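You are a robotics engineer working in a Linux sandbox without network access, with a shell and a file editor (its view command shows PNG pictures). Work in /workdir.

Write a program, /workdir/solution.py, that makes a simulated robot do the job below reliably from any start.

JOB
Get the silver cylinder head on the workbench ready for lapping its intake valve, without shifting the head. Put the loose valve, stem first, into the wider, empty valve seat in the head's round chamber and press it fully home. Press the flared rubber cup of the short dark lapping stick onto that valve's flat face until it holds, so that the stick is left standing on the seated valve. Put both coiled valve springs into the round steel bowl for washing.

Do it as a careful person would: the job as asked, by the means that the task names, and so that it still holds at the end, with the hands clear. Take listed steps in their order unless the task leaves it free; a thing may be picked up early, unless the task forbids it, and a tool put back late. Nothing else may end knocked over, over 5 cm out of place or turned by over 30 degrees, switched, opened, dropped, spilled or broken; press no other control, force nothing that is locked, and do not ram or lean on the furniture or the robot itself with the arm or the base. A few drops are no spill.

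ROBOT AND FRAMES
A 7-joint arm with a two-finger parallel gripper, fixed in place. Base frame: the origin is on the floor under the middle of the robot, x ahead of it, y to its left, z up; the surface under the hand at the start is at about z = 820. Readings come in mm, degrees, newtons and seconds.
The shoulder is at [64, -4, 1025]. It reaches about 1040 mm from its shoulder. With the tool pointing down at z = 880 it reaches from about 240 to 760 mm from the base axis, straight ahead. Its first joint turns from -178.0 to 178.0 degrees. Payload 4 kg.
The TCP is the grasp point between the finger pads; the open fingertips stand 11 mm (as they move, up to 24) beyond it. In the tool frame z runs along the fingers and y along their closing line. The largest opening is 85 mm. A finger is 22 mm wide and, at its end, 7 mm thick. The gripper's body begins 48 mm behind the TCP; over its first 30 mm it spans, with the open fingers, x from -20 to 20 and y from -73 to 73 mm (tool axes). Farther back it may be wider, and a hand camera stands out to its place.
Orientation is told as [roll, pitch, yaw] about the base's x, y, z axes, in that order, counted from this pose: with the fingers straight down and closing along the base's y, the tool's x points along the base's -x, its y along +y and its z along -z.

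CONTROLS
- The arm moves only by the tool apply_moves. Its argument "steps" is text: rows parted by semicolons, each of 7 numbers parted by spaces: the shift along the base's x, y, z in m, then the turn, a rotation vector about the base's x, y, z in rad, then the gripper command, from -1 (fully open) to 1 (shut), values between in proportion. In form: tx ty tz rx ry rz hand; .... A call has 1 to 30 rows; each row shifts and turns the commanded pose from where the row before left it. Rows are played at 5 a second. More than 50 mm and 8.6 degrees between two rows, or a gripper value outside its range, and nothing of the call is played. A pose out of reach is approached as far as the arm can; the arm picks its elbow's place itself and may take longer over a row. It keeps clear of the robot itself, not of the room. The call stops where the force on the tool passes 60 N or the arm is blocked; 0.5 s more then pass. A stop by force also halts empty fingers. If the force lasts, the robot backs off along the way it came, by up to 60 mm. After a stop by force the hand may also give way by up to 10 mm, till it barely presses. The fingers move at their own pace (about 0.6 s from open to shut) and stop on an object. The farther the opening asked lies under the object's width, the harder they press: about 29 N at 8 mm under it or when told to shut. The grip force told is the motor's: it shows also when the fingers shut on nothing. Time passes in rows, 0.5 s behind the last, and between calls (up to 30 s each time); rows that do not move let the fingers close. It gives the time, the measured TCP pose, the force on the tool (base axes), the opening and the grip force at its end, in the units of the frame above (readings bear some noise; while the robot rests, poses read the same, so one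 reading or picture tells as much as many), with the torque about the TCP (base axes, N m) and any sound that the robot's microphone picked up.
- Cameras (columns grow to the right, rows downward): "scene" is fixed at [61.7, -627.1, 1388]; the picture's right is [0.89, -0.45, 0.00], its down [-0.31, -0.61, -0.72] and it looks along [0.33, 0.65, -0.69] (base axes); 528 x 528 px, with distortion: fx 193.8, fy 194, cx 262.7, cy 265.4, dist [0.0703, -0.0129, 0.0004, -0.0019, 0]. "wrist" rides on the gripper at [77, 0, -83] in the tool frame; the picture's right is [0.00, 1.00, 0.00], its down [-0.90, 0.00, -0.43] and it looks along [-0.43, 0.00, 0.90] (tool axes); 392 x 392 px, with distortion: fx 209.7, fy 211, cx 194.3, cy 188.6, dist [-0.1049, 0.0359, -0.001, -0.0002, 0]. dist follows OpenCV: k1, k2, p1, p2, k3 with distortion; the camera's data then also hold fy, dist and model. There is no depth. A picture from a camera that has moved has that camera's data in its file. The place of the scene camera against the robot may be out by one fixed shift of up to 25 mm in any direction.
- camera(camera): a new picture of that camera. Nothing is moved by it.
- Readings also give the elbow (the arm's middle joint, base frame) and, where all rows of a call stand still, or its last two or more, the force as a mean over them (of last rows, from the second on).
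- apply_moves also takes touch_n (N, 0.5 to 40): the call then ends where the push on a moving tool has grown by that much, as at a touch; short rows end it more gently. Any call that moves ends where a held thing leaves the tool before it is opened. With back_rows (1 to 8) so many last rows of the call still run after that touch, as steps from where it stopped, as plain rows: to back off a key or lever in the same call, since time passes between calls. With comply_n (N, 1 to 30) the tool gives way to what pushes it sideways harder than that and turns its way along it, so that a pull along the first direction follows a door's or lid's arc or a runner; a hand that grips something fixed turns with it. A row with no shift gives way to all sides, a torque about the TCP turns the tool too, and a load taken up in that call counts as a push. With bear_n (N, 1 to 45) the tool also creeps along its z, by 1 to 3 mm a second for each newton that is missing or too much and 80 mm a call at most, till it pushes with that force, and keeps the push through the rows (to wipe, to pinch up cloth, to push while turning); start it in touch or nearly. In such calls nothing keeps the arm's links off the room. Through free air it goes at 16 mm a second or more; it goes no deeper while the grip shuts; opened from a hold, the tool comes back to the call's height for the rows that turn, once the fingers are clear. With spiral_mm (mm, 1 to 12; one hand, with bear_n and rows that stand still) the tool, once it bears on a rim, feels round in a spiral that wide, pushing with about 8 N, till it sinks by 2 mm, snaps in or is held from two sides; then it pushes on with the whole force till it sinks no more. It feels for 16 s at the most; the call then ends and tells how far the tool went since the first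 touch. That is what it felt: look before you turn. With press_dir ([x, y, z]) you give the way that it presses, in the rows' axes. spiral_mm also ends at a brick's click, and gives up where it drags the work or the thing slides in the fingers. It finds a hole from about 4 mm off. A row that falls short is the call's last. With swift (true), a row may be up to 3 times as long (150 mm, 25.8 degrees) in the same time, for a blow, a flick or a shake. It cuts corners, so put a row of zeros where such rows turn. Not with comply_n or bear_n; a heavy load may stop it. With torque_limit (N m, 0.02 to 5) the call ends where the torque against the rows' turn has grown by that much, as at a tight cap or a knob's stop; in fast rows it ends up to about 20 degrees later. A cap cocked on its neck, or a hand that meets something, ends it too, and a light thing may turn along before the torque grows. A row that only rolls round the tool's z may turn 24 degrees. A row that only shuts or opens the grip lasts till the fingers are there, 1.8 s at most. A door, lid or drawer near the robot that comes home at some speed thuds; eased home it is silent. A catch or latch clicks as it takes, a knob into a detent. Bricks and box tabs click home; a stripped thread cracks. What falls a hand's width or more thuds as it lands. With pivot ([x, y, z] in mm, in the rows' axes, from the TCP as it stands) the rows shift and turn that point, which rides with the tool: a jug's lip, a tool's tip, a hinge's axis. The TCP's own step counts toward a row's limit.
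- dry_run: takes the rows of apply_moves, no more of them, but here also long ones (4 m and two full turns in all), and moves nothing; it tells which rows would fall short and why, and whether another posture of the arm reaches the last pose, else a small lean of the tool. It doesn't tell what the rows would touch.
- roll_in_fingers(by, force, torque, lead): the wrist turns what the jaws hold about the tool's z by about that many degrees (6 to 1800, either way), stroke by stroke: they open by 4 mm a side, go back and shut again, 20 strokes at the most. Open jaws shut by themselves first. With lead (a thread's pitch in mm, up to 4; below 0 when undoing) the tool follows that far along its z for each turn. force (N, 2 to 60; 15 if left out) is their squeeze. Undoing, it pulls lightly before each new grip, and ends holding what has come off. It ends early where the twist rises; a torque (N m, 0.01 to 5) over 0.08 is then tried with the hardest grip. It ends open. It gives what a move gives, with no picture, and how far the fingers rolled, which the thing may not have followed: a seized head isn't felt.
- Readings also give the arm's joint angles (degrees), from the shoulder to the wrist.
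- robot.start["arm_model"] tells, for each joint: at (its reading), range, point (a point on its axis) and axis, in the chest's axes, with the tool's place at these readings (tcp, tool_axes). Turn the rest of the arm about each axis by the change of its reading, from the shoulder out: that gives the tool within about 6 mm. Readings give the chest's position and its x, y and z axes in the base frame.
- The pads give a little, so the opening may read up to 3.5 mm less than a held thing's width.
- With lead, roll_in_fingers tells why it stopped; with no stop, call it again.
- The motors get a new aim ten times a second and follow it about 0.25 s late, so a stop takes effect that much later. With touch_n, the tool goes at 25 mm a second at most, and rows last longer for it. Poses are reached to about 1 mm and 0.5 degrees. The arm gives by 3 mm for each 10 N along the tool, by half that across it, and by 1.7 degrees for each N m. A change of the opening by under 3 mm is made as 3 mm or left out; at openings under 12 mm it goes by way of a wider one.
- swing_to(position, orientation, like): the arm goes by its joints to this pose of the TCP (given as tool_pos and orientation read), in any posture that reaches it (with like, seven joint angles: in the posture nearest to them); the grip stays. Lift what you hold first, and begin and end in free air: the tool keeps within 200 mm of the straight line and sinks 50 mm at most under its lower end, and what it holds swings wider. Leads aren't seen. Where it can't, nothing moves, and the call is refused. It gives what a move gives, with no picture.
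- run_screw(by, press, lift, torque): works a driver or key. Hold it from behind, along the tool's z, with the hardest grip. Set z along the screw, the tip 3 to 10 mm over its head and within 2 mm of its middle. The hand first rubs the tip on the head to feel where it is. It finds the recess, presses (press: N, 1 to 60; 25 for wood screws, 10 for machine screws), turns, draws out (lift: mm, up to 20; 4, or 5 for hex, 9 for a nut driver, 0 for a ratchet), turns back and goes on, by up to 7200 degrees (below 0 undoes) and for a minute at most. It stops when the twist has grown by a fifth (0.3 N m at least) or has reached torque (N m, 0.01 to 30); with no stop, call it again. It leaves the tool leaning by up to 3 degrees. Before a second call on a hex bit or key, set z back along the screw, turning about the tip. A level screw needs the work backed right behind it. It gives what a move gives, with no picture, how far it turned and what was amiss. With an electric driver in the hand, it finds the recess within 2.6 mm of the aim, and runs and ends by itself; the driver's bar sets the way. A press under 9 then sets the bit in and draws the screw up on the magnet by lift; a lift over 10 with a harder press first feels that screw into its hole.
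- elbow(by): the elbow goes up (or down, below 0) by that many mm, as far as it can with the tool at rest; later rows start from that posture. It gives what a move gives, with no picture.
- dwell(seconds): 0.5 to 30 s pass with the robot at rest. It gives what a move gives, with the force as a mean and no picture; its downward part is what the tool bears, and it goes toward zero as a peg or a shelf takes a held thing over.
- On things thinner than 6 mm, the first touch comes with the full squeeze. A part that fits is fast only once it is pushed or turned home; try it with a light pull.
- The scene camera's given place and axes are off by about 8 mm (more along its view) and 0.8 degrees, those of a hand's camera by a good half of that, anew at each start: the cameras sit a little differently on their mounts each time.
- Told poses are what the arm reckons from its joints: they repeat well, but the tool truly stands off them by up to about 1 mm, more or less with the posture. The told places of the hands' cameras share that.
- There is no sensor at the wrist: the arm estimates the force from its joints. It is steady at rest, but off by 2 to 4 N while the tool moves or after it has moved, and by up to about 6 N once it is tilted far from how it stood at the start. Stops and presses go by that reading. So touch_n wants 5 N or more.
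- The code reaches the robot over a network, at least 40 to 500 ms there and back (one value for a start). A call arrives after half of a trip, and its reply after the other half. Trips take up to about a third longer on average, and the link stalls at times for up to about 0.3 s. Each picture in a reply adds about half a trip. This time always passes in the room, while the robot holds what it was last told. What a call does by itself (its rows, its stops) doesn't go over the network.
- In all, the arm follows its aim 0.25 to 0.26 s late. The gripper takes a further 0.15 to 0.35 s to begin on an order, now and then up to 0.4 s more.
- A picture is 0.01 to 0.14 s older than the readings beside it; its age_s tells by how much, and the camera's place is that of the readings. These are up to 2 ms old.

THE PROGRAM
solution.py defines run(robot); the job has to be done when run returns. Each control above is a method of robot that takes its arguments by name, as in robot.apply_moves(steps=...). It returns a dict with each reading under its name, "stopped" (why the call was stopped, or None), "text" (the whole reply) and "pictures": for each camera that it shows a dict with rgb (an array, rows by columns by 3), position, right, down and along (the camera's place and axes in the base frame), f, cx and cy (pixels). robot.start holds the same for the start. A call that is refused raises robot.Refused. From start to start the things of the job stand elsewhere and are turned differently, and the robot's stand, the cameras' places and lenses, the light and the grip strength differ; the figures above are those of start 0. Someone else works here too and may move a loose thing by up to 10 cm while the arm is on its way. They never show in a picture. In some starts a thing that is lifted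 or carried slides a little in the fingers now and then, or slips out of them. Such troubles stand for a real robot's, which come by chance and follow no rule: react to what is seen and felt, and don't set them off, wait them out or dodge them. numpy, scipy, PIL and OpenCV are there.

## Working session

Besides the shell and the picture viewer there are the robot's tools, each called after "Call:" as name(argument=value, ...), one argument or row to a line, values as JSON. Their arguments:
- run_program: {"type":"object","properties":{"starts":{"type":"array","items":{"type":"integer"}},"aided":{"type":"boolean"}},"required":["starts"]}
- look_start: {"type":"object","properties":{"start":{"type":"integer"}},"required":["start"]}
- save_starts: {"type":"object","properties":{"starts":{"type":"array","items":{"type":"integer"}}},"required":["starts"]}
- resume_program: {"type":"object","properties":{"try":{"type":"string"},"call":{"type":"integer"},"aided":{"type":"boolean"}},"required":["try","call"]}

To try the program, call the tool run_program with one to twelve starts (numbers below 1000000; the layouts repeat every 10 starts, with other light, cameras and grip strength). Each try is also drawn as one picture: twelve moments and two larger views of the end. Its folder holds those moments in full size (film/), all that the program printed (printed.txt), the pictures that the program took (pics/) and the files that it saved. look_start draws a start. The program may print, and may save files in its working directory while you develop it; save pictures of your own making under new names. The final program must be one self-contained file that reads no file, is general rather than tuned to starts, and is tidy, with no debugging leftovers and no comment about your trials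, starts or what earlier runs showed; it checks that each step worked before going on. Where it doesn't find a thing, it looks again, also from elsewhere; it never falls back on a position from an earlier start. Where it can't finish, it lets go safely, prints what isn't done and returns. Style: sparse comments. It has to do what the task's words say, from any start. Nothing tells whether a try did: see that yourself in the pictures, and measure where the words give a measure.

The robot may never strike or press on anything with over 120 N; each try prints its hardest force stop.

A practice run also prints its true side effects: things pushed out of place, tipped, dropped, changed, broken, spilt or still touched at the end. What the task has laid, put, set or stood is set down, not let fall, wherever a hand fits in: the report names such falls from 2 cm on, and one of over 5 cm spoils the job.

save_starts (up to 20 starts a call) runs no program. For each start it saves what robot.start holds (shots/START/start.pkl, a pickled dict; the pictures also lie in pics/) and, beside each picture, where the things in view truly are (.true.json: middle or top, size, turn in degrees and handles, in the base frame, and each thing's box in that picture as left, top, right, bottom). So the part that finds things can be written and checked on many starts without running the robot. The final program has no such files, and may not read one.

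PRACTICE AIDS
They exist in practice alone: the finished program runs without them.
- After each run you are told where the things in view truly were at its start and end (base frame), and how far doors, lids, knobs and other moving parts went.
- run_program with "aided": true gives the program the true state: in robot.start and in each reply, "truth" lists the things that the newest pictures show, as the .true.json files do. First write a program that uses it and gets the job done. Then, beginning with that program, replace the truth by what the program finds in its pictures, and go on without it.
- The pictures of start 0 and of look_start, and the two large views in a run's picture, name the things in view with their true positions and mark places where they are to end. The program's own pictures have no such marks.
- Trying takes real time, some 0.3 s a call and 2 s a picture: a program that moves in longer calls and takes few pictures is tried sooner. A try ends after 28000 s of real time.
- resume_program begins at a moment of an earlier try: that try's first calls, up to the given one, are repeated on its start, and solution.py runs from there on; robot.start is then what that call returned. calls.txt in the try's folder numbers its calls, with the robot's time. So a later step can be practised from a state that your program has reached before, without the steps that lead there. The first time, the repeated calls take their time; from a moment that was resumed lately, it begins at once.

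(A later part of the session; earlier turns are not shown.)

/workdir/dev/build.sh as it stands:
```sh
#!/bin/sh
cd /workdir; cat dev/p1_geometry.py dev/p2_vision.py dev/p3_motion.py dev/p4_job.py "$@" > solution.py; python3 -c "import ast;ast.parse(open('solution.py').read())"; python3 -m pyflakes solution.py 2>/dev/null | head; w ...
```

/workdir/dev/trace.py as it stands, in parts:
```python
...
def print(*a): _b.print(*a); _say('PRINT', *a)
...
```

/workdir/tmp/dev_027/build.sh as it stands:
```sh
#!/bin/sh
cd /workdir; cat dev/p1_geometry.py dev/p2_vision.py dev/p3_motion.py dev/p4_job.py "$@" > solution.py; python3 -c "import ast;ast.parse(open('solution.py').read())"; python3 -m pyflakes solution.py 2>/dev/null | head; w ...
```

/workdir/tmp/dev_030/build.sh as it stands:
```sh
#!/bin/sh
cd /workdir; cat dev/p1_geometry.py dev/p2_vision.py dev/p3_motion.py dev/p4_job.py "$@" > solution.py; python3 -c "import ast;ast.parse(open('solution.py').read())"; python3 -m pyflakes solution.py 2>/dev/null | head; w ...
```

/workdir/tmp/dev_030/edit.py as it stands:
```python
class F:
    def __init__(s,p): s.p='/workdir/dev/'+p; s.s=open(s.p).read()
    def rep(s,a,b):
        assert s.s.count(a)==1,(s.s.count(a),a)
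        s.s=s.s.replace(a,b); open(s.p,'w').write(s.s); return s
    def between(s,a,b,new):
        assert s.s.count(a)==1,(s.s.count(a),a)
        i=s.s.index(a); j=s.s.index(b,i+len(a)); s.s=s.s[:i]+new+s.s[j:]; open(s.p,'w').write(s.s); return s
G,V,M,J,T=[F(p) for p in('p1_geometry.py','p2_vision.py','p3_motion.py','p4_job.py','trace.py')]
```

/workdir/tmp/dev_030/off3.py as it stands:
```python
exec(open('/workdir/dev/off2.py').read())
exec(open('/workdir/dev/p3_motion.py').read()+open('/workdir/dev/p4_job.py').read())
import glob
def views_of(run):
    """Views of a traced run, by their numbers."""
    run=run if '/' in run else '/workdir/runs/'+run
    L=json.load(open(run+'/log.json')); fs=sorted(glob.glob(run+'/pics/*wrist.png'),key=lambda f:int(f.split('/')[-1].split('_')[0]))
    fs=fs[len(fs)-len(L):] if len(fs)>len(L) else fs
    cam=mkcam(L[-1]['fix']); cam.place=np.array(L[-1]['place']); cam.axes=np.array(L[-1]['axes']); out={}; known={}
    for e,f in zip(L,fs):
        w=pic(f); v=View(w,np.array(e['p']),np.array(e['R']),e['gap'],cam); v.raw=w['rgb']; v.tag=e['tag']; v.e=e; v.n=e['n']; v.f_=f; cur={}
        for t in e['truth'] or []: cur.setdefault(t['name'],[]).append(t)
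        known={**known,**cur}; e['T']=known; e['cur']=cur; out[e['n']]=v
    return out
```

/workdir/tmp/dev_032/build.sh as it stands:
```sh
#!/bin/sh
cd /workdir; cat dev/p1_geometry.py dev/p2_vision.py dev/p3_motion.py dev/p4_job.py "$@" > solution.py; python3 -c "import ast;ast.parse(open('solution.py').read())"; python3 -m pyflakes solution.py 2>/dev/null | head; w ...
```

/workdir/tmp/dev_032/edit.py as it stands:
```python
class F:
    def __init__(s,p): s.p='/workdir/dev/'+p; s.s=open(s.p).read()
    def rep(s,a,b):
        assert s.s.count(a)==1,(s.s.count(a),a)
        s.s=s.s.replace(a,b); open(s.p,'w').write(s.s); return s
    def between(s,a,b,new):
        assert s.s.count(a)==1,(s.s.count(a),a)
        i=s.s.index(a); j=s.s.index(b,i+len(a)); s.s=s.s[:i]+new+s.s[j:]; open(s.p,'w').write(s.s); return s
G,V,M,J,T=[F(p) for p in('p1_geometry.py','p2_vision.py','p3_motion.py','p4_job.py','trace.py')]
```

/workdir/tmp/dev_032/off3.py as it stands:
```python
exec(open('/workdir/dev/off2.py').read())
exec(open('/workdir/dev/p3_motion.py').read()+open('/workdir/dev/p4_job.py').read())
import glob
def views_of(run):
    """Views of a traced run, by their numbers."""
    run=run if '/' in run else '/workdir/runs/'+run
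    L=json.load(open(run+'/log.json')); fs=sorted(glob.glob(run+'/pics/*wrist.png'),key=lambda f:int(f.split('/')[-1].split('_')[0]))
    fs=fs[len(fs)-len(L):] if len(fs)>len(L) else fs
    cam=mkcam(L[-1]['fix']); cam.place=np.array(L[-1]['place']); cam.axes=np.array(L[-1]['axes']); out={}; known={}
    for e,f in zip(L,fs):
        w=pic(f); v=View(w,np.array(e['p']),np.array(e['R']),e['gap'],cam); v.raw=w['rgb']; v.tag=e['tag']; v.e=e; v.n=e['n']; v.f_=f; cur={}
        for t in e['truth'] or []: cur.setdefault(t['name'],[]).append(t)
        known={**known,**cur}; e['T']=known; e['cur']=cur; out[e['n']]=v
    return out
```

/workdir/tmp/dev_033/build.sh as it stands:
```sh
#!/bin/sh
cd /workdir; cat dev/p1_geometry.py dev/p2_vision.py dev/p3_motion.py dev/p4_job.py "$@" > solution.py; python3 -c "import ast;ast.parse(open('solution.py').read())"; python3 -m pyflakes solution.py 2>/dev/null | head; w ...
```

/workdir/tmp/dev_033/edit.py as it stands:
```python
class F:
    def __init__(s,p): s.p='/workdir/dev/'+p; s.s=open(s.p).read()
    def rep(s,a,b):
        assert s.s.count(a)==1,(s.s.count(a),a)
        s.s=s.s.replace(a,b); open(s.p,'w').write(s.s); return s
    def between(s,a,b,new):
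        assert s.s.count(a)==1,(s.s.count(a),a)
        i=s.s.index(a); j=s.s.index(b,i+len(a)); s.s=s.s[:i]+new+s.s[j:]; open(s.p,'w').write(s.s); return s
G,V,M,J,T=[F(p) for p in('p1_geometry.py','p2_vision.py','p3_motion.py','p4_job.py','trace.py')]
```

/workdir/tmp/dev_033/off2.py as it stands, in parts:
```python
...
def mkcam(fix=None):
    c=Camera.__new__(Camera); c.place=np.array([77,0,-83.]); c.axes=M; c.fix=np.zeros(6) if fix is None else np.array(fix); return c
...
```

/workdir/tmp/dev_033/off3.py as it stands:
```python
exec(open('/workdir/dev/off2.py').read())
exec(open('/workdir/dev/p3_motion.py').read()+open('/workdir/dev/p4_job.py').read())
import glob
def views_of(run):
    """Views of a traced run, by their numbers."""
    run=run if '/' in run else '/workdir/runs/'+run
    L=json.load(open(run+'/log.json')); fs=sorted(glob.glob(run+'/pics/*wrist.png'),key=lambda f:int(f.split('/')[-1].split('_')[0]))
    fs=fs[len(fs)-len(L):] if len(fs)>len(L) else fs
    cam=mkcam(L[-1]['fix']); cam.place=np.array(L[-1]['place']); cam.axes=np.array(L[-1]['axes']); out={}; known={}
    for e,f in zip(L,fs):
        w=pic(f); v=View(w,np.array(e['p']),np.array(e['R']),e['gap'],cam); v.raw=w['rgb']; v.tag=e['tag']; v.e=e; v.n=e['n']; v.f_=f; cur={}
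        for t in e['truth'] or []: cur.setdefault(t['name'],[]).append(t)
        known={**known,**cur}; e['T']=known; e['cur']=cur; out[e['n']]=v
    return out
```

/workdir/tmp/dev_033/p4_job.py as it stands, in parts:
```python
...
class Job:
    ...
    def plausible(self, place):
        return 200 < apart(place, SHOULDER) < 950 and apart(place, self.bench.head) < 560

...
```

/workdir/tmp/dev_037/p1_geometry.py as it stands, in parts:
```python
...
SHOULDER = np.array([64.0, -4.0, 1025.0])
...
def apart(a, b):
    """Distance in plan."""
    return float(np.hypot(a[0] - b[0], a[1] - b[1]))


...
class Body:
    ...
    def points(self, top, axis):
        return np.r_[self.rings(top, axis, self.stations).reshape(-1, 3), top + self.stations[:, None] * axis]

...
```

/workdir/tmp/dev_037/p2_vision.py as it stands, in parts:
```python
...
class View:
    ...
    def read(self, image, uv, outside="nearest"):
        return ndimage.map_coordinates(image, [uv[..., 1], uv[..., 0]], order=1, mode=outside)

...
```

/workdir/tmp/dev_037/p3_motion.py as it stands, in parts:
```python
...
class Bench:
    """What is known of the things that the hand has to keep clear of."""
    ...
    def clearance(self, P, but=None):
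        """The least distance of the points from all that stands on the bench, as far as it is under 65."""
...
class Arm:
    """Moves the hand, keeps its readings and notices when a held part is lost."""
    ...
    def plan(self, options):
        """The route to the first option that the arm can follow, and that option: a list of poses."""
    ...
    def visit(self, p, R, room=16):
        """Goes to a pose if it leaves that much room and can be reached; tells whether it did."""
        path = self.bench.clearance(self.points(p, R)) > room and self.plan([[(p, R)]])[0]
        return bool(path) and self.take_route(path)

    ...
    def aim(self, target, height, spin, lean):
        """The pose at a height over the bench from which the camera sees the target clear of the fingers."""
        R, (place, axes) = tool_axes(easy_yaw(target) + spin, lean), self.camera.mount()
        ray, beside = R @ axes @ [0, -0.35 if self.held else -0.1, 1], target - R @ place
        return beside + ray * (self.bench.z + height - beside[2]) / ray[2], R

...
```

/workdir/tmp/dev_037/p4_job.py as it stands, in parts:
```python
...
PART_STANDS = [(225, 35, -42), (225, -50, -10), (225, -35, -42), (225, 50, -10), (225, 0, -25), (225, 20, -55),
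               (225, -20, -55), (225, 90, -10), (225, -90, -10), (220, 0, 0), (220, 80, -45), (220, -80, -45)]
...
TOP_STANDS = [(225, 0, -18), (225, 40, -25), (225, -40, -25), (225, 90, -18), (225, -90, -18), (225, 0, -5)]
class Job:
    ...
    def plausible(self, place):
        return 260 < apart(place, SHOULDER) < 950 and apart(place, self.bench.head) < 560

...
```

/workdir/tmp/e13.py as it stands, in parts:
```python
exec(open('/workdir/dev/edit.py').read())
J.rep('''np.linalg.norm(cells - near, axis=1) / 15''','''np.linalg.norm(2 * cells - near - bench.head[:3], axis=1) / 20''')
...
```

```bash
cd /workdir && grep -A6 "761.3 .*inspect spring" runs/034_start270/trace.txt | cut -c1-200; grep -A6 "1077.0 .*inspect spring" runs/035_start287/trace.txt | cut -c1-200; python3 - <<'EOF'
import re,glob,numpy as np
S=np.array([64,-4])
for d in sorted(glob.glob('/workdir/runs/03[0-5]*')):
    try: L=open(d+'/trace.txt').read().split('\n')
    except Exception: continue
    for i,l in enumerate(L):
        if '= inspect ->' in l or '= look_into' in l:
          for m in re.finditer(r'<(\w+/\S+) \[([^\]]*)\] (\S+) (err\[[^\]]*\])?',l):
            p=np.array(m[2].split(),float)[:2]
            if np.hypot(*(p-S))<262: print(d[-12:],int(np.hypot(*(p-S))),m[0][:100])
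EOF
```

```text
 761.3   inspect spring [ 106.56 -248.34  837.65]
 778.7     = candidates spring [V74, V75] [ 106.56 -248.34  839.65] -> [<spring/S [  85.4 -348.8  837.6    0. ] -0.20 err[-216.6 -177.8    3.6]>, <spring/S [ -16.2 -196.6  837.6    0. ] -0.22 err[-318
 778.7    = inspect -> []
 778.7   inspect spring [ 524.11 -315.24  910.06]
 793.0     = candidates spring [V76, V77] [ 524.11 -315.24  839.65] -> [<spring/L0 [ 456.3 -477.6  831.9   97.3] -0.29 err[ 124.3 -293.6   -2.1]>, <spring/L0 [ 379.4 -463.7  831.9    5.9] -0.33 err[  
 793.0    = inspect -> []
 793.0   inspect spring [ 634.2  -230.35  910.06]
1077.0   inspect spring [ 112.03 -249.61  830.1 ]
1087.6    unwind [  3.6 -85.    1.3 131.9  30.9  99.9 -32.2] [-358.20, -32.10, 1062.00] [  20.3 -158.5 1045.5]
1094.5     unwound [-55.6   8.8 -18.2  88.4   3.8  65.3  -2.8]
1102.5     = candidates spring [V94, V95] [ 112.03 -249.61  839.8 ] -> [<spring/S [ 289.4 -308.1  841.8    0. ] -0.11 err[-4.6  5.9  7.8]>, <spring/S [  88.7 -351.3  837.8    0. ] -0.14 err[-205.3  -3
1102.5    = inspect -> []
1134.5    = sweep 560 -42 [-45, -20, 5, 30, 55] -> [V96, V97, V98, V99, V100]
1134.5    = candidates spring [V96, V97, V98, V99, V100] -> [<spring/S [ 702.6 -381.   837.8    0. ] -0.01 err[408.6 -67.    3.8]>, <spring/L0 [510.4  50.  830.1  69.1] -0.07 err[216.4 364.   -3.9]>, 
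031_start219 243 <spring/S [276.3 114.3 841.7   0. ] 0.49 err[ 0.3  0.3 -0.3]
033_start259 250 <spring/S [279.7 122.7 839.9   0. ] 0.46 err[-0.3 -1.3 -2.1]
035_start289 239 <spring/L0 [278.1 103.6 834.   26.5] 0.23 err[-0.9  0.6  0. ]
```

```bash
cd /workdir && python3 - <<'EOF'
exec(open('dev/edit.py').read())
J.rep('return 260 < apart(place, SHOULDER)','return 200 < apart(place, SHOULDER)')
M.rep('''        path = self.bench.clearance(self.points(p, R)) > room and self.plan([[(p, R)]])[0]
''','''        free = apart(p, SHOULDER) > 170 and self.bench.clearance(self.points(p, R)) > room
        path = free and self.plan([[(p, R)]])[0]
''')
EOF
python3 - <<'EOF'
exec(open('/workdir/dev/off3.py').read())
a=Arm.__new__(Arm); a.bench=Bench([0,0,3000]); a.camera=mkcam(); a.held=None
for held in (None,1):
  a.held=held
  for c in ((298,114),(279,-233),(240,80)):
    t=np.r_[c,850.]
    print(held,int(apart(t,SHOULDER)),[int(apart(a.aim(t,*s)[0],SHOULDER)) for s in TOP_STANDS],[int(apart(a.aim(t,*s)[0],SHOULDER)) for s in PART_STANDS])
EOF
```

```text
None 262 [223, 218, 218, 264, 264, 267] [173, 254, 173, 254, 199, 104, 104, 262, 262, 283, 274, 274]
None 314 [275, 269, 269, 316, 316, 319] [222, 306, 222, 306, 251, 149, 149, 314, 314, 335, 320, 320]
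None 195 [156, 152, 152, 198, 198, 200] [116, 187, 116, 187, 132, 67, 67, 195, 195, 216, 218, 218]
1 262 [152, 179, 179, 284, 284, 198] [150, 219, 150, 219, 124, 119, 119, 274, 274, 214, 322, 322]
1 314 [204, 226, 226, 332, 332, 250] [183, 269, 183, 269, 176, 111, 111, 324, 324, 266, 360, 360]
1 195 [85, 125, 125, 223, 223, 131] [128, 155, 128, 155, 57, 156, 156, 211, 211, 147, 281, 281]
```

```bash
cd /workdir && dev/build.sh && diff <(cat tmp/dev_033/p[1-4]*.py) solution.py | grep '^<' | cut -c1-170
```

```text
1559 solution.py
<         return self.rings(top, axis, self.stations).reshape(-1, 3)
<         return np.hypot(along[:, None] - self.stations, np.maximum(out[:, None] - self.radius(self.stations), 0)).min(1)
< HEAD_BOXES = [((-64, -57, -90), (86, 60, 0)), ((-31, 60, -62), (29, 85, -19)), ((-19, -62, -46), (18, -50, -9)),
<               ((-29, -91, -32), (-20, -50, -23)), ((19, -91, -32), (28, -50, -23))]
< HEAD_PLAN = [(-54, -36), (-28, -51), (84, -51), (86, 10), (72, 56), (20, 60), (-55, 58), (-63, 38)]
< HEAD_SOLIDS = [np.array([(x, y, z) for x, y in HEAD_PLAN for z in (-90, -2)]), corners((-17, 16), (0, -57), (-44, -11))]
< HEAD_SOLIDS += [corners((x - 2, x + 2), (0, y), (z - 2, z + 2))
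<                 for x, y, z in ((-25.5, -90, -27), (24, -93, -27), (-27, 85, -56), (15, 82, -24))]
< TULIP = [(0, 12.4, 1), (1.2, 12.4, 1), (3.2, 10.3, 1), (4.2, 7.5, 1), (5.5, 5, 1), (7.5, 3.6, 1), (10, 3, 1), (13, 2.5, 1)]
< # and the score that shadows and other things can reach.
< Rest = namedtuple("Rest", "kind body rise pitch grip doubt")
<          Rest("stick", Body([(1.2, 3.4, -1), (15.3, 3.4, -1), (15.4, 1.9, 0), (54.9, 1.9, 1)] + CUP[1:]), 5.8, 2.7, 8.3, 0.46),
<          Rest("spring", SPRING, 10.3, 0, 18, 0.58)]
<                 J = np.stack([((outline(x + d, view)[0] - uv) * normal).sum(1) / 0.02 for d in 0.02 * np.eye(len(x))], 1)
<         np.add.at(kernel, (p.imag.astype(int), p.real.astype(int)), (shape[:, 2] + 1j * shape[:, 3]) * spin * shape[:, 4])
<         shares = [np.average(view.gray, weights=mask) for mask, view in masks if (mask * view.open).sum() > 0.5 * mask.sum()]
<         fits += [optimize.minimize(misfit, x, method="Nelder-Mead", options={"initial_simplex": x + simplex, "maxfev": 200})
< # A way to hold a part: where along it, its width there, the tool's axes,
< # and whether that serves the job or only to move the part elsewhere.
< Hold = namedtuple("Hold", "s width R serves")
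<             yield abs(lean + 12) / 5, Hold(grip, width, tool_axes(easy_yaw(part.middle) + spin, lean), True)
<             span = part.body.length if flip % 180 else width
<             yield flip % 180 / 9 + abs(lean) / 5, Hold(grip, span, tool_axes(yaw + flip, lean), True)
<         for s, flip, lean, roll in itertools.product((grip, 30, 43), (0, 180), (0, -12, 12, -25, 25, -40, 40), (0, -12, 12)):
<         in_tray = self.tray is not None and self.outside_tray(np.r_[place[:2], self.z]) < -10
<         return self.z + (4 if self.in_bowl(place) else 2 if in_tray else 0)
<         return np.min([box_distance(q, *box) for box in HEAD_BOXES], 0)
<             gaps.append(line_distance(np.c_[self.outside_tray(P), P[:, 2] - self.z], (-17, 2), (-5, TRAY_HEIGHT - 3)) - 4)
<         gaps += [part.body.distance(*part.pose(), P) for part in self.parts if part is not but and near(part.middle, 40)]
<         self.play(self.rows([within_reach(np.r_[self.p[:2], z], turn(Z, a) @ self.R) for z, a in zip(heights, turns)], 30))
<         path = self.bench.clearance(self.points(p, R)) > room and self.plan([[(p, R)]])[0]
<         """The pose at a height over the bench from which the camera sees the target, above the fingers in its picture."""
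< HEAD_STANDS = [(210, 0, -25), (140, 0, -40), (160, -80, -20), (160, 80, -20), (170, 0, 0), (160, 40, -45), (160, -40, -45)]
< BESIDE_HEAD = [(0, -85, 0), (110, 0, 0), (0, 105, 0), (-90, 0, 0)]
<         self.overview, self.last_seen = [], {}
<                 views = self.clear_views(self.arm.look(np.r_[guess[:2], bench.z + 30], TOP_STANDS, 2))
<                     springs = [p for p in self.candidates("spring", views, pose) if p.score > 0 and apart(p.middle, pose) < 62]
<                 if self.plausible(pose) and part.rate([view]) > -0.3 and part.fit([view]) > -0.15:
<     def sight_line(self, place, stand):
<         """Where the line of sight from a stand to a place passes the height of the head's top."""
<         p, R = self.arm.aim(place, *stand)
<         return place + ray * (self.bench.head[2] - place[2]) / ray[2]
<         stands = sorted(PART_STANDS, key=lambda stand: -min(bench.outside_head(self.sight_line(place, stand)), 50))
<         parts = [part for part in self.candidates(kind, self.clear_views(views)) if part.score > -0.15 and self.wanted(part)
<                  and not any(other.kind == kind and apart(other.middle, part.middle) < 15 for other in self.checked)]
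<         for part in distinct([p for p in parts if p.score > 0.3 and self.wanted(p)], lambda a, b: apart(a.middle, b.middle) < 60)[:2]:
<             changes = [self.arm.view().since(old, self.bench.head[2]) for old in self.overview if self.arm.visit(old.p, old.R)]
<         for place in to_base(self.bench.head, BESIDE_HEAD):
<         """Places within easy reach that the overview shows as bare wood, well away from unknown things; the best first."""
<         merit = 1.5 * np.minimum(bare, 70) + np.minimum(safe, 130) - np.linalg.norm(2 * cells - near - bench.head[:3], axis=1) / 20
<             p = point - R @ [np.sign(R[2, 0]) * (inset - 11), 0, fingertip(hold.width) - cover]
<                 cost += 25 * sum(apart(p, q) < 30 and np.trace(R @ S.T) > 2.4 for q, S in self.blocked)
<         """Pushes a part that cannot be gripped toward free bench with the shut fingers; one that stands topples."""
<         arm, bench, body, rated = self.arm, self.bench, part.body, []
<         spots = [3, 28, body.length - 16] if part.standing else [2, body.length - 1]
<         home = self.bare_places(part.middle)[0]
<             free = [bench.clearance(part.points() + k * way, part) for k in (0, 15, 30, 60, 90)]
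<             if min(free) < min(free[0], 5) - 1 or strays and free[0] > 30:
<                 continue
<             gain = np.mean(free) / 2 + bench.clearance(part.points() + 60 * way + 50 * Z, part) / 3
<             for s, spin, lean, roll in itertools.product(spots, range(-120, 121, 30), (0, -25, -45), (0, -25, 25)):
<                 point = part.at(s)
<                 R = tool_axes(easy_yaw(point) + spin, lean) @ turn(X, roll)
<                 tips = corners((-11, 11), (-7.5, 7.5), (fingertip(0),)) @ R.T
<                 p = point - tips.mean(0) - way * (body.radius(s) + np.ptp(tips @ way) / 2 + 5)
<                 p[2] = max(part.floor + 2, point[2] - 8) - tips[:, 2].min()
<                 over = p - 60 * R[:, 2]
<                 ahead = len(list(itertools.takewhile(lambda q: arm.fits(q, R, 0, part), p + np.outer(range(0, 69, 17), way)))) - 1
<                 if ahead > 1 and all(arm.fits(q, R, 0) for q in [*np.linspace(p, over, 4), over + 40 * Z]):
<                     cost = abs(spin) / 20 - lean / 5 + abs(roll) / 2.5 - 5 * ahead - min(bench.clearance(arm.points(p, R, 0)), 8)
<                     cost -= gain + 10 * way @ unit(home - point)
<                     cost += s / 2 if part.standing else 20 * (body.radius(s) < 4)
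<                     rated.append((cost, [(over, R), (p, R), (p + 17 * ahead * way, R)]))
<         _, start, end = arm.travel(cheapest(rated))
<         if not arm.feel(*start, 8, 5):
<             arm.feel(*end, 9, 5)
<         self.last_seen[part.kind] = part.middle + arm.p - start[0]
<         arm.shift(-50 * arm.R[:, 2])
<         for (rank, place), spin in itertools.product(enumerate(self.bare_places(held.part.middle)), range(-150, 151, 30)):
<             steep = held.x[3] > 20
<             spins = (-120, 120, -150, 150, -170, 170, -100, 100) if steep else (wrap(yaw_of(arm.R) - easy_yaw(arm.p)), 0, 40, -40)
<         shades = [view.shade(lines) / np.percentile(view.shade(top), 75) for view in self.arm.look(stick.middle, SIDE_STANDS, 2)]
<             for angle, spin in itertools.product(range(0, 360, 30), range(-90, 91, 30)):
<                 place = before[:3] + 21 * heading(angle)
<                 rated.append((abs(spin) / 30 - min(room, 16), [(p + 78 * Z, R), (p, R)]))
<         while tries > 0:
<             tries -= 1
<                 except (Stuck, Dropped, self.robot.Refused) as trouble:
<                         tries += 0.75
```

Call:
run_program(
  starts=[310,311,312,313,314,315,316,317,318,319,329,339],
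)

```text
start 310: the program ran to its end; ended at 556 s after 288 calls; force stops 0; side effects: none; picture: runs/038_start310/film.png
truly, at the start (base frame, mm): intake valve middle [571.0, -403.0, 827.0], turned 105.0 degrees; valve spring middle [390.0, -620.0, 840.0], turned 90.0 degrees; steel wash bowl middle [309.0, -171.0, 850.0], turned -26.0 degrees; valve spring middle [378.0, -585.0, 840.0], turned 130.0 degrees; exhaust valve middle [523.0, -217.0, 867.0], turned -180.0 degrees; cylinder head middle [534.0, -235.0, 865.0], turned -180.0 degrees; oil can middle [280.0, 50.0, 913.0], turned -110.0 degrees; spring retainer middle [390.0, -500.0, 826.0], turned 90.0 degrees
truly, at the end (base frame, mm): intake valve middle [523.0, -243.0, 867.0], turned 24.0 degrees; valve spring middle [301.0, -166.0, 842.0], turned 49.0 degrees; steel wash bowl middle [309.0, -171.0, 850.0], turned -26.0 degrees; valve spring middle [328.0, -181.0, 842.0], turned -173.0 degrees; oil can middle [280.0, 50.0, 913.0], turned -110.0 degrees; lapping stick middle [523.0, -243.0, 935.0], turned 94.0 degrees; exhaust valve middle [523.0, -217.0, 867.0], turned -180.0 degrees; cylinder head middle [534.0, -235.0, 865.0], turned -180.0 degrees; wire brush middle [492.0, 9.0, 828.0], turned 70.0 degrees; spring retainer middle [390.0, -500.0, 826.0], turned 90.0 degrees; valve paste tube middle [620.0, -80.0, 829.0], turned 115.0 degrees
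truly, parts that move: left workbench drawer slides from 0 (shut) to 320 (open) mm: 0 at the start, 0 to 0 on the way, 0 at the end
All done.

start 311: the program ran to its end; ended at 558 s after 267 calls; force stops 0; side effects: none; picture: runs/038_start311/film.png
truly, at the start (base frame, mm): intake valve middle [688.0, 190.0, 827.0], turned 150.0 degrees; valve spring middle [714.0, -92.0, 840.0], turned 135.0 degrees; steel wash bowl middle [393.0, 21.0, 850.0], turned 74.0 degrees; valve spring middle [681.0, -76.0, 840.0], turned 175.0 degrees; exhaust valve middle [524.0, 287.0, 867.0], turned -135.0 degrees; cylinder head middle [544.0, 282.0, 865.0], turned -135.0 degrees; oil can middle [163.0, 304.0, 913.0], turned -65.0 degrees; wire brush middle [341.0, 424.0, 828.0], turned 115.0 degrees; tube cap middle [521.0, 437.0, 830.0], turned 160.0 degrees; valve paste tube middle [495.0, 452.0, 829.0], turned 160.0 degrees
truly, at the end (base frame, mm): valve spring middle [414.0, 22.0, 842.0], turned 147.0 degrees; steel wash bowl middle [393.0, 21.0, 850.0], turned 74.0 degrees; valve spring middle [373.0, 22.0, 842.0], turned 163.0 degrees; spring retainer middle [629.0, -7.0, 826.0], turned 135.0 degrees; lapping stick middle [542.0, 268.0, 935.0], turned 142.0 degrees; steel valve tray middle [679.0, -42.0, 842.0], turned 141.0 degrees; spring retainer middle [672.0, -7.0, 826.0], turned 135.0 degrees; oil can middle [163.0, 304.0, 913.0], turned -65.0 degrees; cylinder head middle [544.0, 282.0, 865.0], turned -135.0 degrees
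truly, parts that move: left workbench drawer slides from 0 (shut) to 320 (open) mm: 0 at the start, 0 to 0 on the way, 0 at the end
All done.

start 312: the program ran to its end; ended at 566 s after 273 calls; force stops 0; side effects: none; picture: runs/038_start312/film.png
truly, at the start (base frame, mm): intake valve middle [688.0, 190.0, 827.0], turned 150.0 degrees; valve spring middle [714.0, -92.0, 840.0], turned 135.0 degrees; steel wash bowl middle [395.0, 109.0, 850.0], turned -70.0 degrees; valve spring middle [681.0, -76.0, 840.0], turned 175.0 degrees; exhaust valve middle [524.0, 287.0, 867.0], turned -135.0 degrees; cylinder head middle [544.0, 282.0, 865.0], turned -135.0 degrees; wire brush middle [341.0, 424.0, 828.0], turned 115.0 degrees; tube cap middle [521.0, 437.0, 830.0], turned 160.0 degrees; valve paste tube middle [495.0, 452.0, 829.0], turned 160.0 degrees; oil can middle [163.0, 304.0, 913.0], turned -65.0 degrees; lapping stick middle [764.0, 297.0, 853.0], turned 135.0 degrees
truly, at the end (base frame, mm): intake valve middle [542.0, 268.0, 867.0], turned 83.0 degrees; valve spring middle [376.0, 98.0, 842.0], turned 161.0 degrees; steel wash bowl middle [395.0, 109.0, 850.0], turned -69.0 degrees; valve spring middle [403.0, 109.0, 842.0], turned -140.0 degrees; lapping stick middle [542.0, 268.0, 935.0], turned 164.0 degrees; exhaust valve middle [524.0, 287.0, 867.0], turned -135.0 degrees; oil can middle [163.0, 304.0, 913.0], turned -65.0 degrees; cylinder head middle [544.0, 282.0, 865.0], turned -135.0 degrees; spring retainer middle [629.0, -7.0, 826.0], turned 135.0 degrees; spring retainer middle [672.0, -7.0, 826.0], turned 135.0 degrees; steel valve tray middle [679.0, -42.0, 842.0], turned 141.0 degrees; wire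 brush middle [341.0, 424.0, 828.0], turned 115.0 degrees
truly, parts that move: left workbench drawer slides from 0 (shut) to 320 (open) mm: 0 at the start, 0 to 0 on the way, 0 at the end
stand_stick: the stick slipped out of the fingers
All done.

start 313: the program ran to its end; ended at 467 s after 267 calls; force stops 0; side effects: none; picture: runs/038_start313/film.png
truly, at the start (base frame, mm): intake valve middle [724.0, 225.0, 827.0], turned 150.0 degrees; intake valve guide top [577.0, 304.0, 834.0], turned -135.0 degrees; valve spring middle [750.0, -57.0, 840.0], turned 135.0 degrees; steel wash bowl middle [441.0, 149.0, 850.0], turned -130.0 degrees; valve spring middle [716.0, -40.0, 840.0], turned 175.0 degrees
truly, at the end (base frame, mm): intake valve middle [578.0, 304.0, 867.0], turned 81.0 degrees; valve spring middle [423.0, 140.0, 842.0], turned -164.0 degrees; steel wash bowl middle [441.0, 149.0, 850.0], turned -130.0 degrees; valve spring middle [450.0, 150.0, 842.0], turned -135.0 degrees; lapping stick middle [577.0, 304.0, 935.0], turned 142.0 degrees; exhaust valve middle [559.0, 322.0, 867.0], turned -135.0 degrees; cylinder head middle [579.0, 317.0, 865.0], turned -135.0 degrees; spring retainer middle [665.0, 28.0, 826.0], turned 135.0 degrees; oil can middle [198.0, 340.0, 913.0], turned -65.0 degrees; spring retainer middle [707.0, 28.0, 826.0], turned 135.0 degrees; steel valve tray middle [714.0, -7.0, 842.0], turned 141.0 degrees; wire brush middle [377.0, 460.0, 828.0], turned 115.0 degrees
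All done.

start 314: the program ran to its end; ended at 485 s after 268 calls; force stops 0; side effects: none; picture: runs/038_start314/film.png
truly, at the start (base frame, mm): intake valve middle [571.0, -353.0, 827.0], turned 105.0 degrees; valve spring middle [390.0, -570.0, 840.0], turned 90.0 degrees; steel wash bowl middle [318.0, -165.0, 850.0], turned 111.0 degrees; valve spring middle [378.0, -535.0, 840.0], turned 130.0 degrees; exhaust valve middle [523.0, -167.0, 867.0], turned -180.0 degrees; cylinder head middle [534.0, -185.0, 865.0], turned -180.0 degrees; tube cap middle [628.0, -59.0, 830.0], turned 115.0 degrees; wire brush middle [492.0, 59.0, 828.0], turned 70.0 degrees; valve paste tube middle [620.0, -30.0, 829.0], turned 115.0 degrees; oil can middle [280.0, 100.0, 913.0], turned -110.0 degrees; lapping stick middle [700.0, -330.0, 853.0], turned 90.0 degrees
truly, at the end (base frame, mm): intake valve middle [523.0, -193.0, 867.0], turned 32.0 degrees; valve spring middle [337.0, -176.0, 842.0], turned 172.0 degrees; steel wash bowl middle [318.0, -165.0, 850.0], turned 111.0 degrees; valve spring middle [310.0, -159.0, 842.0], turned 123.0 degrees; lapping stick middle [523.0, -193.0, 935.0], turned 96.0 degrees; oil can middle [280.0, 100.0, 913.0], turned -110.0 degrees; exhaust valve middle [523.0, -167.0, 867.0], turned -180.0 degrees; cylinder head middle [534.0, -185.0, 865.0], turned -180.0 degrees; spring retainer middle [390.0, -450.0, 826.0], turned 90.0 degrees; wire brush middle [492.0, 59.0, 828.0], turned 70.0 degrees; spring retainer middle [420.0, -480.0, 826.0], turned 90.0 degrees; steel valve tray middle [400.0, -510.0, 842.0], turned 96.0 degrees; valve paste tube middle [620.0, -30.0, 829.0], turned 115.0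 degrees
truly, parts that move: left workbench drawer slides from 0 (shut) to 320 (open) mm: 0 at the start, 0 to 0 on the way, 0 at the end
All done.

start 315: the program ran to its end; ended at 517 s after 257 calls; force stops 0; side effects: none; picture: runs/038_start315/film.png
truly, at the start (base frame, mm): intake valve middle [571.0, -353.0, 827.0], turned 105.0 degrees; valve spring middle [390.0, -570.0, 840.0], turned 90.0 degrees; steel wash bowl middle [279.0, -233.0, 850.0], turned -128.0 degrees; valve spring middle [378.0, -535.0, 840.0], turned 130.0 degrees; oil can middle [280.0, 100.0, 913.0], turned -110.0 degrees; exhaust valve middle [523.0, -167.0, 867.0], turned -180.0 degrees; wire brush middle [492.0, 59.0, 828.0], turned 70.0 degrees; cylinder head middle [534.0, -185.0, 865.0], turned -180.0 degrees; valve paste tube middle [620.0, -30.0, 829.0], turned 115.0 degrees; tube cap middle [628.0, -59.0, 830.0], turned 115.0 degrees; funnel middle [300.0, 310.0, 882.0], turned 90.0 degrees
truly, at the end (base frame, mm): intake valve middle [523.0, -193.0, 867.0], turned 31.0 degrees; valve spring middle [285.0, -242.0, 842.0], turned 110.0 degrees; steel wash bowl middle [279.0, -233.0, 850.0], turned -128.0 degrees; valve spring middle [269.0, -215.0, 842.0], turned 173.0 degrees; lapping stick middle [523.0, -193.0, 935.0], turned 96.0 degrees; exhaust valve middle [523.0, -167.0, 867.0], turned -180.0 degrees; oil can middle [280.0, 100.0, 913.0], turned -110.0 degrees; spring retainer middle [390.0, -450.0, 826.0], turned 90.0 degrees; cylinder head middle [534.0, -185.0, 865.0], turned -180.0 degrees; spring retainer middle [420.0, -480.0, 826.0], turned 90.0 degrees; steel valve tray middle [400.0, -510.0, 842.0], turned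 96.0 degrees
truly, parts that move: left workbench drawer slides from 0 (shut) to 320 (open) mm: 0 at the start, 0 to 0 on the way, 0 at the end
All done.

start 316: the program ran to its end; ended at 503 s after 273 calls; force stops 0; side effects: none; picture: runs/038_start316/film.png
truly, at the start (base frame, mm): intake valve middle [571.0, -353.0, 827.0], turned 105.0 degrees; valve spring middle [390.0, -570.0, 840.0], turned 90.0 degrees; steel wash bowl middle [332.0, -169.0, 850.0], turned -172.0 degrees; valve spring middle [378.0, -535.0, 840.0], turned 130.0 degrees; exhaust valve middle [523.0, -168.0, 867.0], turned -180.0 degrees; cylinder head middle [534.0, -185.0, 865.0], turned 180.0 degrees; oil can middle [280.0, 100.0, 913.0], turned -110.0 degrees; wire brush middle [492.0, 59.0, 828.0], turned 70.0 degrees
truly, at the end (base frame, mm): intake valve middle [523.0, -193.0, 867.0], turned 31.0 degrees; valve spring middle [315.0, -159.0, 842.0], turned 129.0 degrees; steel wash bowl middle [332.0, -169.0, 850.0], turned -173.0 degrees; valve spring middle [350.0, -180.0, 842.0], turned -173.0 degrees; lapping stick middle [523.0, -194.0, 935.0], turned 96.0 degrees; exhaust valve middle [523.0, -168.0, 867.0], turned 180.0 degrees; oil can middle [280.0, 100.0, 913.0], turned -110.0 degrees; cylinder head middle [534.0, -185.0, 865.0], turned -180.0 degrees; spring retainer middle [390.0, -450.0, 826.0], turned 90.0 degrees; wire brush middle [492.0, 59.0, 828.0], turned 70.0 degrees; spring retainer middle [420.0, -480.0, 826.0], turned 90.0 degrees; steel valve tray middle [400.0, -510.0, 842.0], turned 96.0 degrees; tube cap middle [628.0, -59.0, 830.0], turned 115.0 degrees; valve paste tube middle [620.0, -31.0, 829.0],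 turned 115.0 degrees
All done.

start 317: the program ran to its end; ended at 482 s after 252 calls; force stops 0; side effects: none; picture: runs/038_start317/film.png
truly, at the start (base frame, mm): intake valve middle [571.0, -403.0, 827.0], turned 105.0 degrees; valve spring middle [390.0, -620.0, 840.0], turned 90.0 degrees; steel wash bowl middle [284.0, -297.0, 850.0], turned 35.0 degrees; valve spring middle [378.0, -585.0, 840.0], turned 130.0 degrees; exhaust valve middle [523.0, -217.0, 867.0], turned -180.0 degrees; wire brush middle [492.0, 9.0, 828.0], turned 70.0 degrees; cylinder head middle [534.0, -235.0, 865.0], turned -180.0 degrees; oil can middle [280.0, 50.0, 913.0], turned -110.0 degrees; valve paste tube middle [620.0, -80.0, 829.0], turned 115.0 degrees; tube cap middle [628.0, -109.0, 830.0], turned 115.0 degrees; funnel middle [300.0, 260.0, 882.0], turned 90.0 degrees
truly, at the end (base frame, mm): intake valve middle [523.0, -243.0, 868.0], turned 23.0 degrees; valve spring middle [296.0, -316.0, 842.0], turned 106.0 degrees; steel wash bowl middle [284.0, -297.0, 850.0], turned 35.0 degrees; valve spring middle [276.0, -291.0, 842.0], turned 168.0 degrees; lapping stick middle [523.0, -243.0, 935.0], turned 109.0 degrees; exhaust valve middle [523.0, -217.0, 867.0], turned -180.0 degrees; spring retainer middle [390.0, -500.0, 826.0], turned 90.0 degrees; cylinder head middle [534.0, -235.0, 865.0], turned -180.0 degrees; oil can middle [280.0, 50.0, 913.0], turned -110.0 degrees; spring retainer middle [420.0, -530.0, 826.0], turned 90.0 degrees; steel valve tray middle [400.0, -560.0, 842.0], turned 96.0 degrees
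All done.

start 318: the program ran to its end; ended at 569 s after 333 calls; force stops 0; side effects: none; picture: runs/038_start318/film.png
truly, at the start (base frame, mm): intake valve middle [571.0, -353.0, 827.0], turned 105.0 degrees; valve spring middle [390.0, -570.0, 840.0], turned 90.0 degrees; steel wash bowl middle [335.0, -229.0, 850.0], turned -90.0 degrees; valve spring middle [378.0, -535.0, 840.0], turned 130.0 degrees; spring retainer middle [390.0, -450.0, 826.0], turned 90.0 degrees
truly, at the end (base frame, mm): intake valve middle [523.0, -193.0, 868.0], turned 158.0 degrees; valve spring middle [316.0, -218.0, 842.0], turned 60.0 degrees; steel wash bowl middle [335.0, -229.0, 850.0], turned -90.0 degrees; valve spring middle [341.0, -237.0, 842.0], turned 172.0 degrees; lapping stick middle [523.0, -193.0, 935.0], turned 95.0 degrees; exhaust valve middle [523.0, -167.0, 867.0], turned -180.0 degrees; cylinder head middle [534.0, -185.0, 865.0], turned -180.0 degrees; spring retainer middle [390.0, -450.0, 826.0], turned 90.0 degrees; oil can middle [280.0, 100.0, 913.0], turned -110.0 degrees; spring retainer middle [420.0, -480.0, 826.0], turned 90.0 degrees; steel valve tray middle [400.0, -510.0, 842.0], turned 96.0 degrees; wire brush middle [492.0, 59.0, 828.0], turned 70.0 degrees; tube cap middle [628.0, -59.0, 830.0], turned 115.0 degrees
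truly, parts that move: left workbench drawer slides from 0 (shut) to 320 (open) mm: 0 at the start, 0 to 0 on the way, 0 at the end
seat_valve: the valve slipped out of the fingers
seat_valve: the valve slipped out of the fingers
All done.

start 319: the program ran to its end; ended at 498 s after 268 calls; force stops 0; side effects: none; picture: runs/038_start319/film.png
truly, at the start (base frame, mm): intake valve middle [688.0, 190.0, 827.0], turned 150.0 degrees; valve spring middle [714.0, -92.0, 840.0], turned 135.0 degrees; steel wash bowl middle [298.0, 114.0, 850.0], turned -72.0 degrees; valve spring middle [681.0, -76.0, 840.0], turned 175.0 degrees; oil can middle [163.0, 304.0, 913.0], turned -65.0 degrees; wire brush middle [341.0, 424.0, 828.0], turned 115.0 degrees; funnel middle [28.0, 467.0, 882.0], turned 135.0 degrees; exhaust valve middle [524.0, 287.0, 867.0], turned -135.0 degrees; cylinder head middle [544.0, 282.0, 865.0], turned -135.0 degrees
truly, at the end (base frame, mm): intake valve middle [542.0, 268.0, 867.0], turned 78.0 degrees; intake valve guide top [542.0, 268.0, 834.0], turned -135.0 degrees; valve spring middle [290.0, 110.0, 842.0], turned 170.0 degrees; steel wash bowl middle [298.0, 114.0, 850.0], turned -72.0 degrees; valve spring middle [316.0, 124.0, 842.0], turned -151.0 degrees; oil can middle [163.0, 304.0, 913.0], turned -65.0 degrees; lapping stick middle [542.0, 268.0, 935.0], turned 137.0 degrees; cylinder head middle [544.0, 282.0, 865.0], turned -135.0 degrees; spring retainer middle [629.0, -7.0, 826.0], turned 135.0 degrees; wire brush middle [341.0, 424.0, 828.0], turned 115.0 degrees
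stand_stick: the stick slipped out of the fingers
All done.

start 329: the program ran to its end; ended at 487 s after 254 calls; force stops 0; side effects: none; picture: runs/038_start329/film.png
truly, at the start (base frame, mm): intake valve middle [688.0, 190.0, 827.0], turned 150.0 degrees; valve spring middle [714.0, -92.0, 840.0], turned 135.0 degrees; steel wash bowl middle [298.0, 114.0, 850.0], turned -72.0 degrees; valve spring middle [681.0, -76.0, 840.0], turned 175.0 degrees; spring retainer middle [629.0, -7.0, 826.0], turned 135.0 degrees
truly, at the end (base frame, mm): intake valve middle [542.0, 268.0, 867.0], turned 79.0 degrees; intake valve guide top [542.0, 268.0, 834.0], turned -135.0 degrees; valve spring middle [289.0, 111.0, 842.0], turned -171.0 degrees; steel wash bowl middle [298.0, 114.0, 850.0], turned -72.0 degrees; valve spring middle [316.0, 124.0, 842.0], turned -106.0 degrees; oil can middle [162.0, 304.0, 913.0], turned -65.0 degrees; lapping stick middle [542.0, 268.0, 935.0], turned 141.0 degrees; cylinder head middle [544.0, 282.0, 865.0], turned -135.0 degrees; spring retainer middle [629.0, -7.0, 826.0], turned 135.0 degrees; wire brush middle [341.0, 424.0, 828.0], turned 115.0 degrees
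truly, parts that move: left workbench drawer slides from 0 (shut) to 320 (open) mm: 0 at the start, 0 to 0 on the way, 0 at the end
All done.

start 339: the program ran to its end; ended at 485 s after 268 calls; force stops 0; side effects: none; picture: runs/038_start339/film.png
truly, at the start (base frame, mm): intake valve middle [688.0, 190.0, 827.0], turned 150.0 degrees; valve spring middle [714.0, -92.0, 840.0], turned 135.0 degrees; steel wash bowl middle [298.0, 114.0, 850.0], turned -72.0 degrees; valve spring middle [681.0, -76.0, 840.0], turned 175.0 degrees; spring retainer middle [629.0, -7.0, 826.0], turned 135.0 degrees; exhaust valve middle [524.0, 287.0, 867.0], turned -135.0 degrees
truly, at the end (base frame, mm): intake valve middle [542.0, 268.0, 868.0], turned 75.0 degrees; intake valve guide top [542.0, 268.0, 834.0], turned -135.0 degrees; valve spring middle [277.0, 114.0, 842.0], turned 142.0 degrees; steel wash bowl middle [298.0, 114.0, 850.0], turned -72.0 degrees; valve spring middle [315.0, 124.0, 842.0], turned -174.0 degrees; oil can middle [163.0, 304.0, 913.0], turned -65.0 degrees; lapping stick middle [542.0, 268.0, 935.0], turned 118.0 degrees; cylinder head middle [544.0, 282.0, 865.0], turned -135.0 degrees; wire brush middle [341.0, 424.0, 828.0], turned 115.0 degrees
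All done.
```

View /workdir/runs/038_start311/film.png

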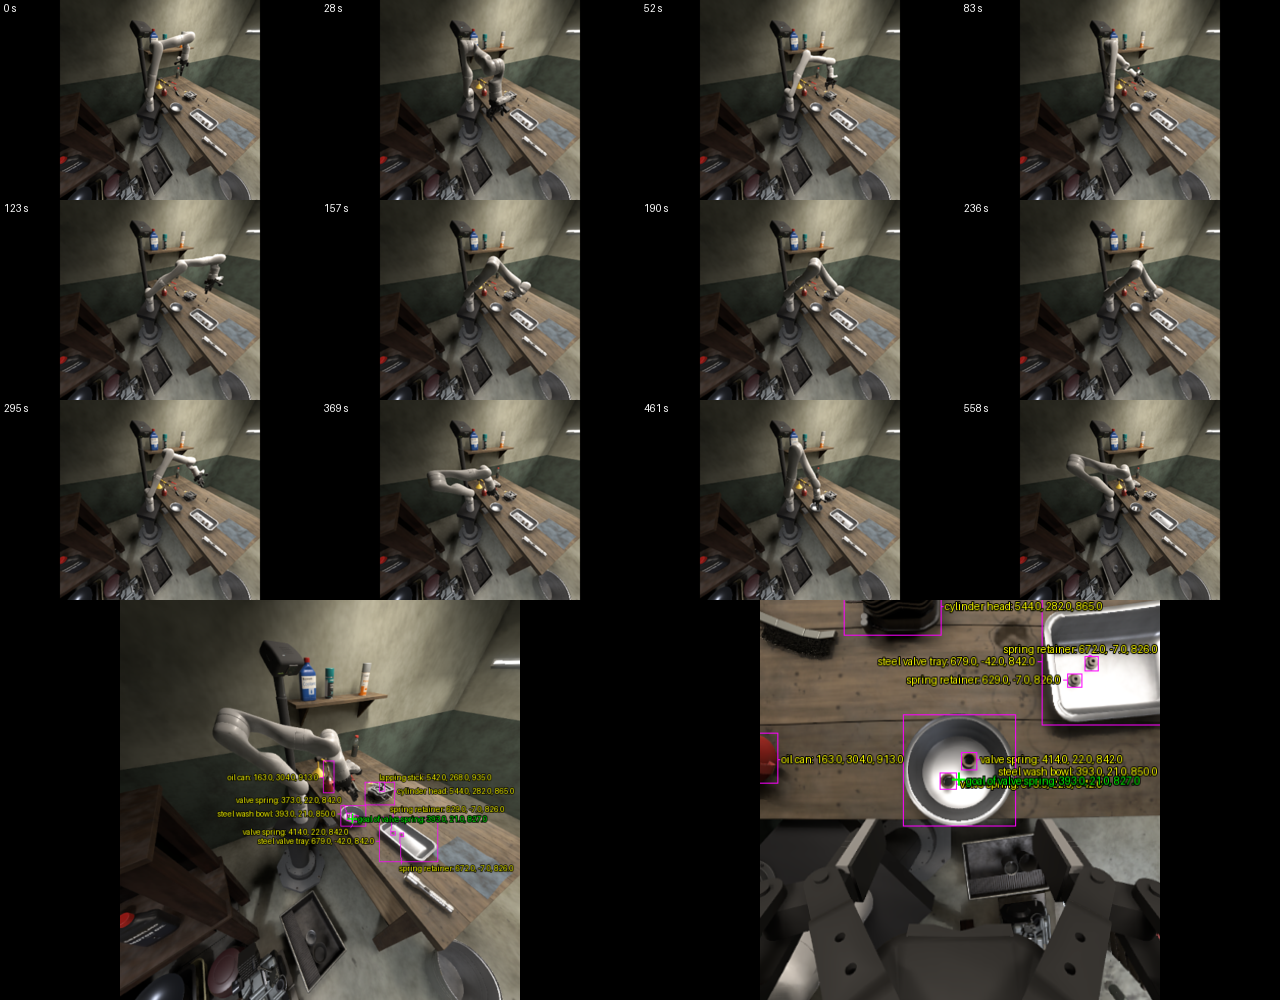

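```bash
cd /workdir && mkdir -p tmp/dev_038 && cp dev/p[1-4]*.py solution.py tmp/dev_038/ && md5sum solution.py runs/038_start311/solution.py
```

```text
8f6a9d94a82a9ecf90e4fb09d79571e1  solution.py
8f6a9d94a82a9ecf90e4fb09d79571e1  runs/038_start311/solution.py
```

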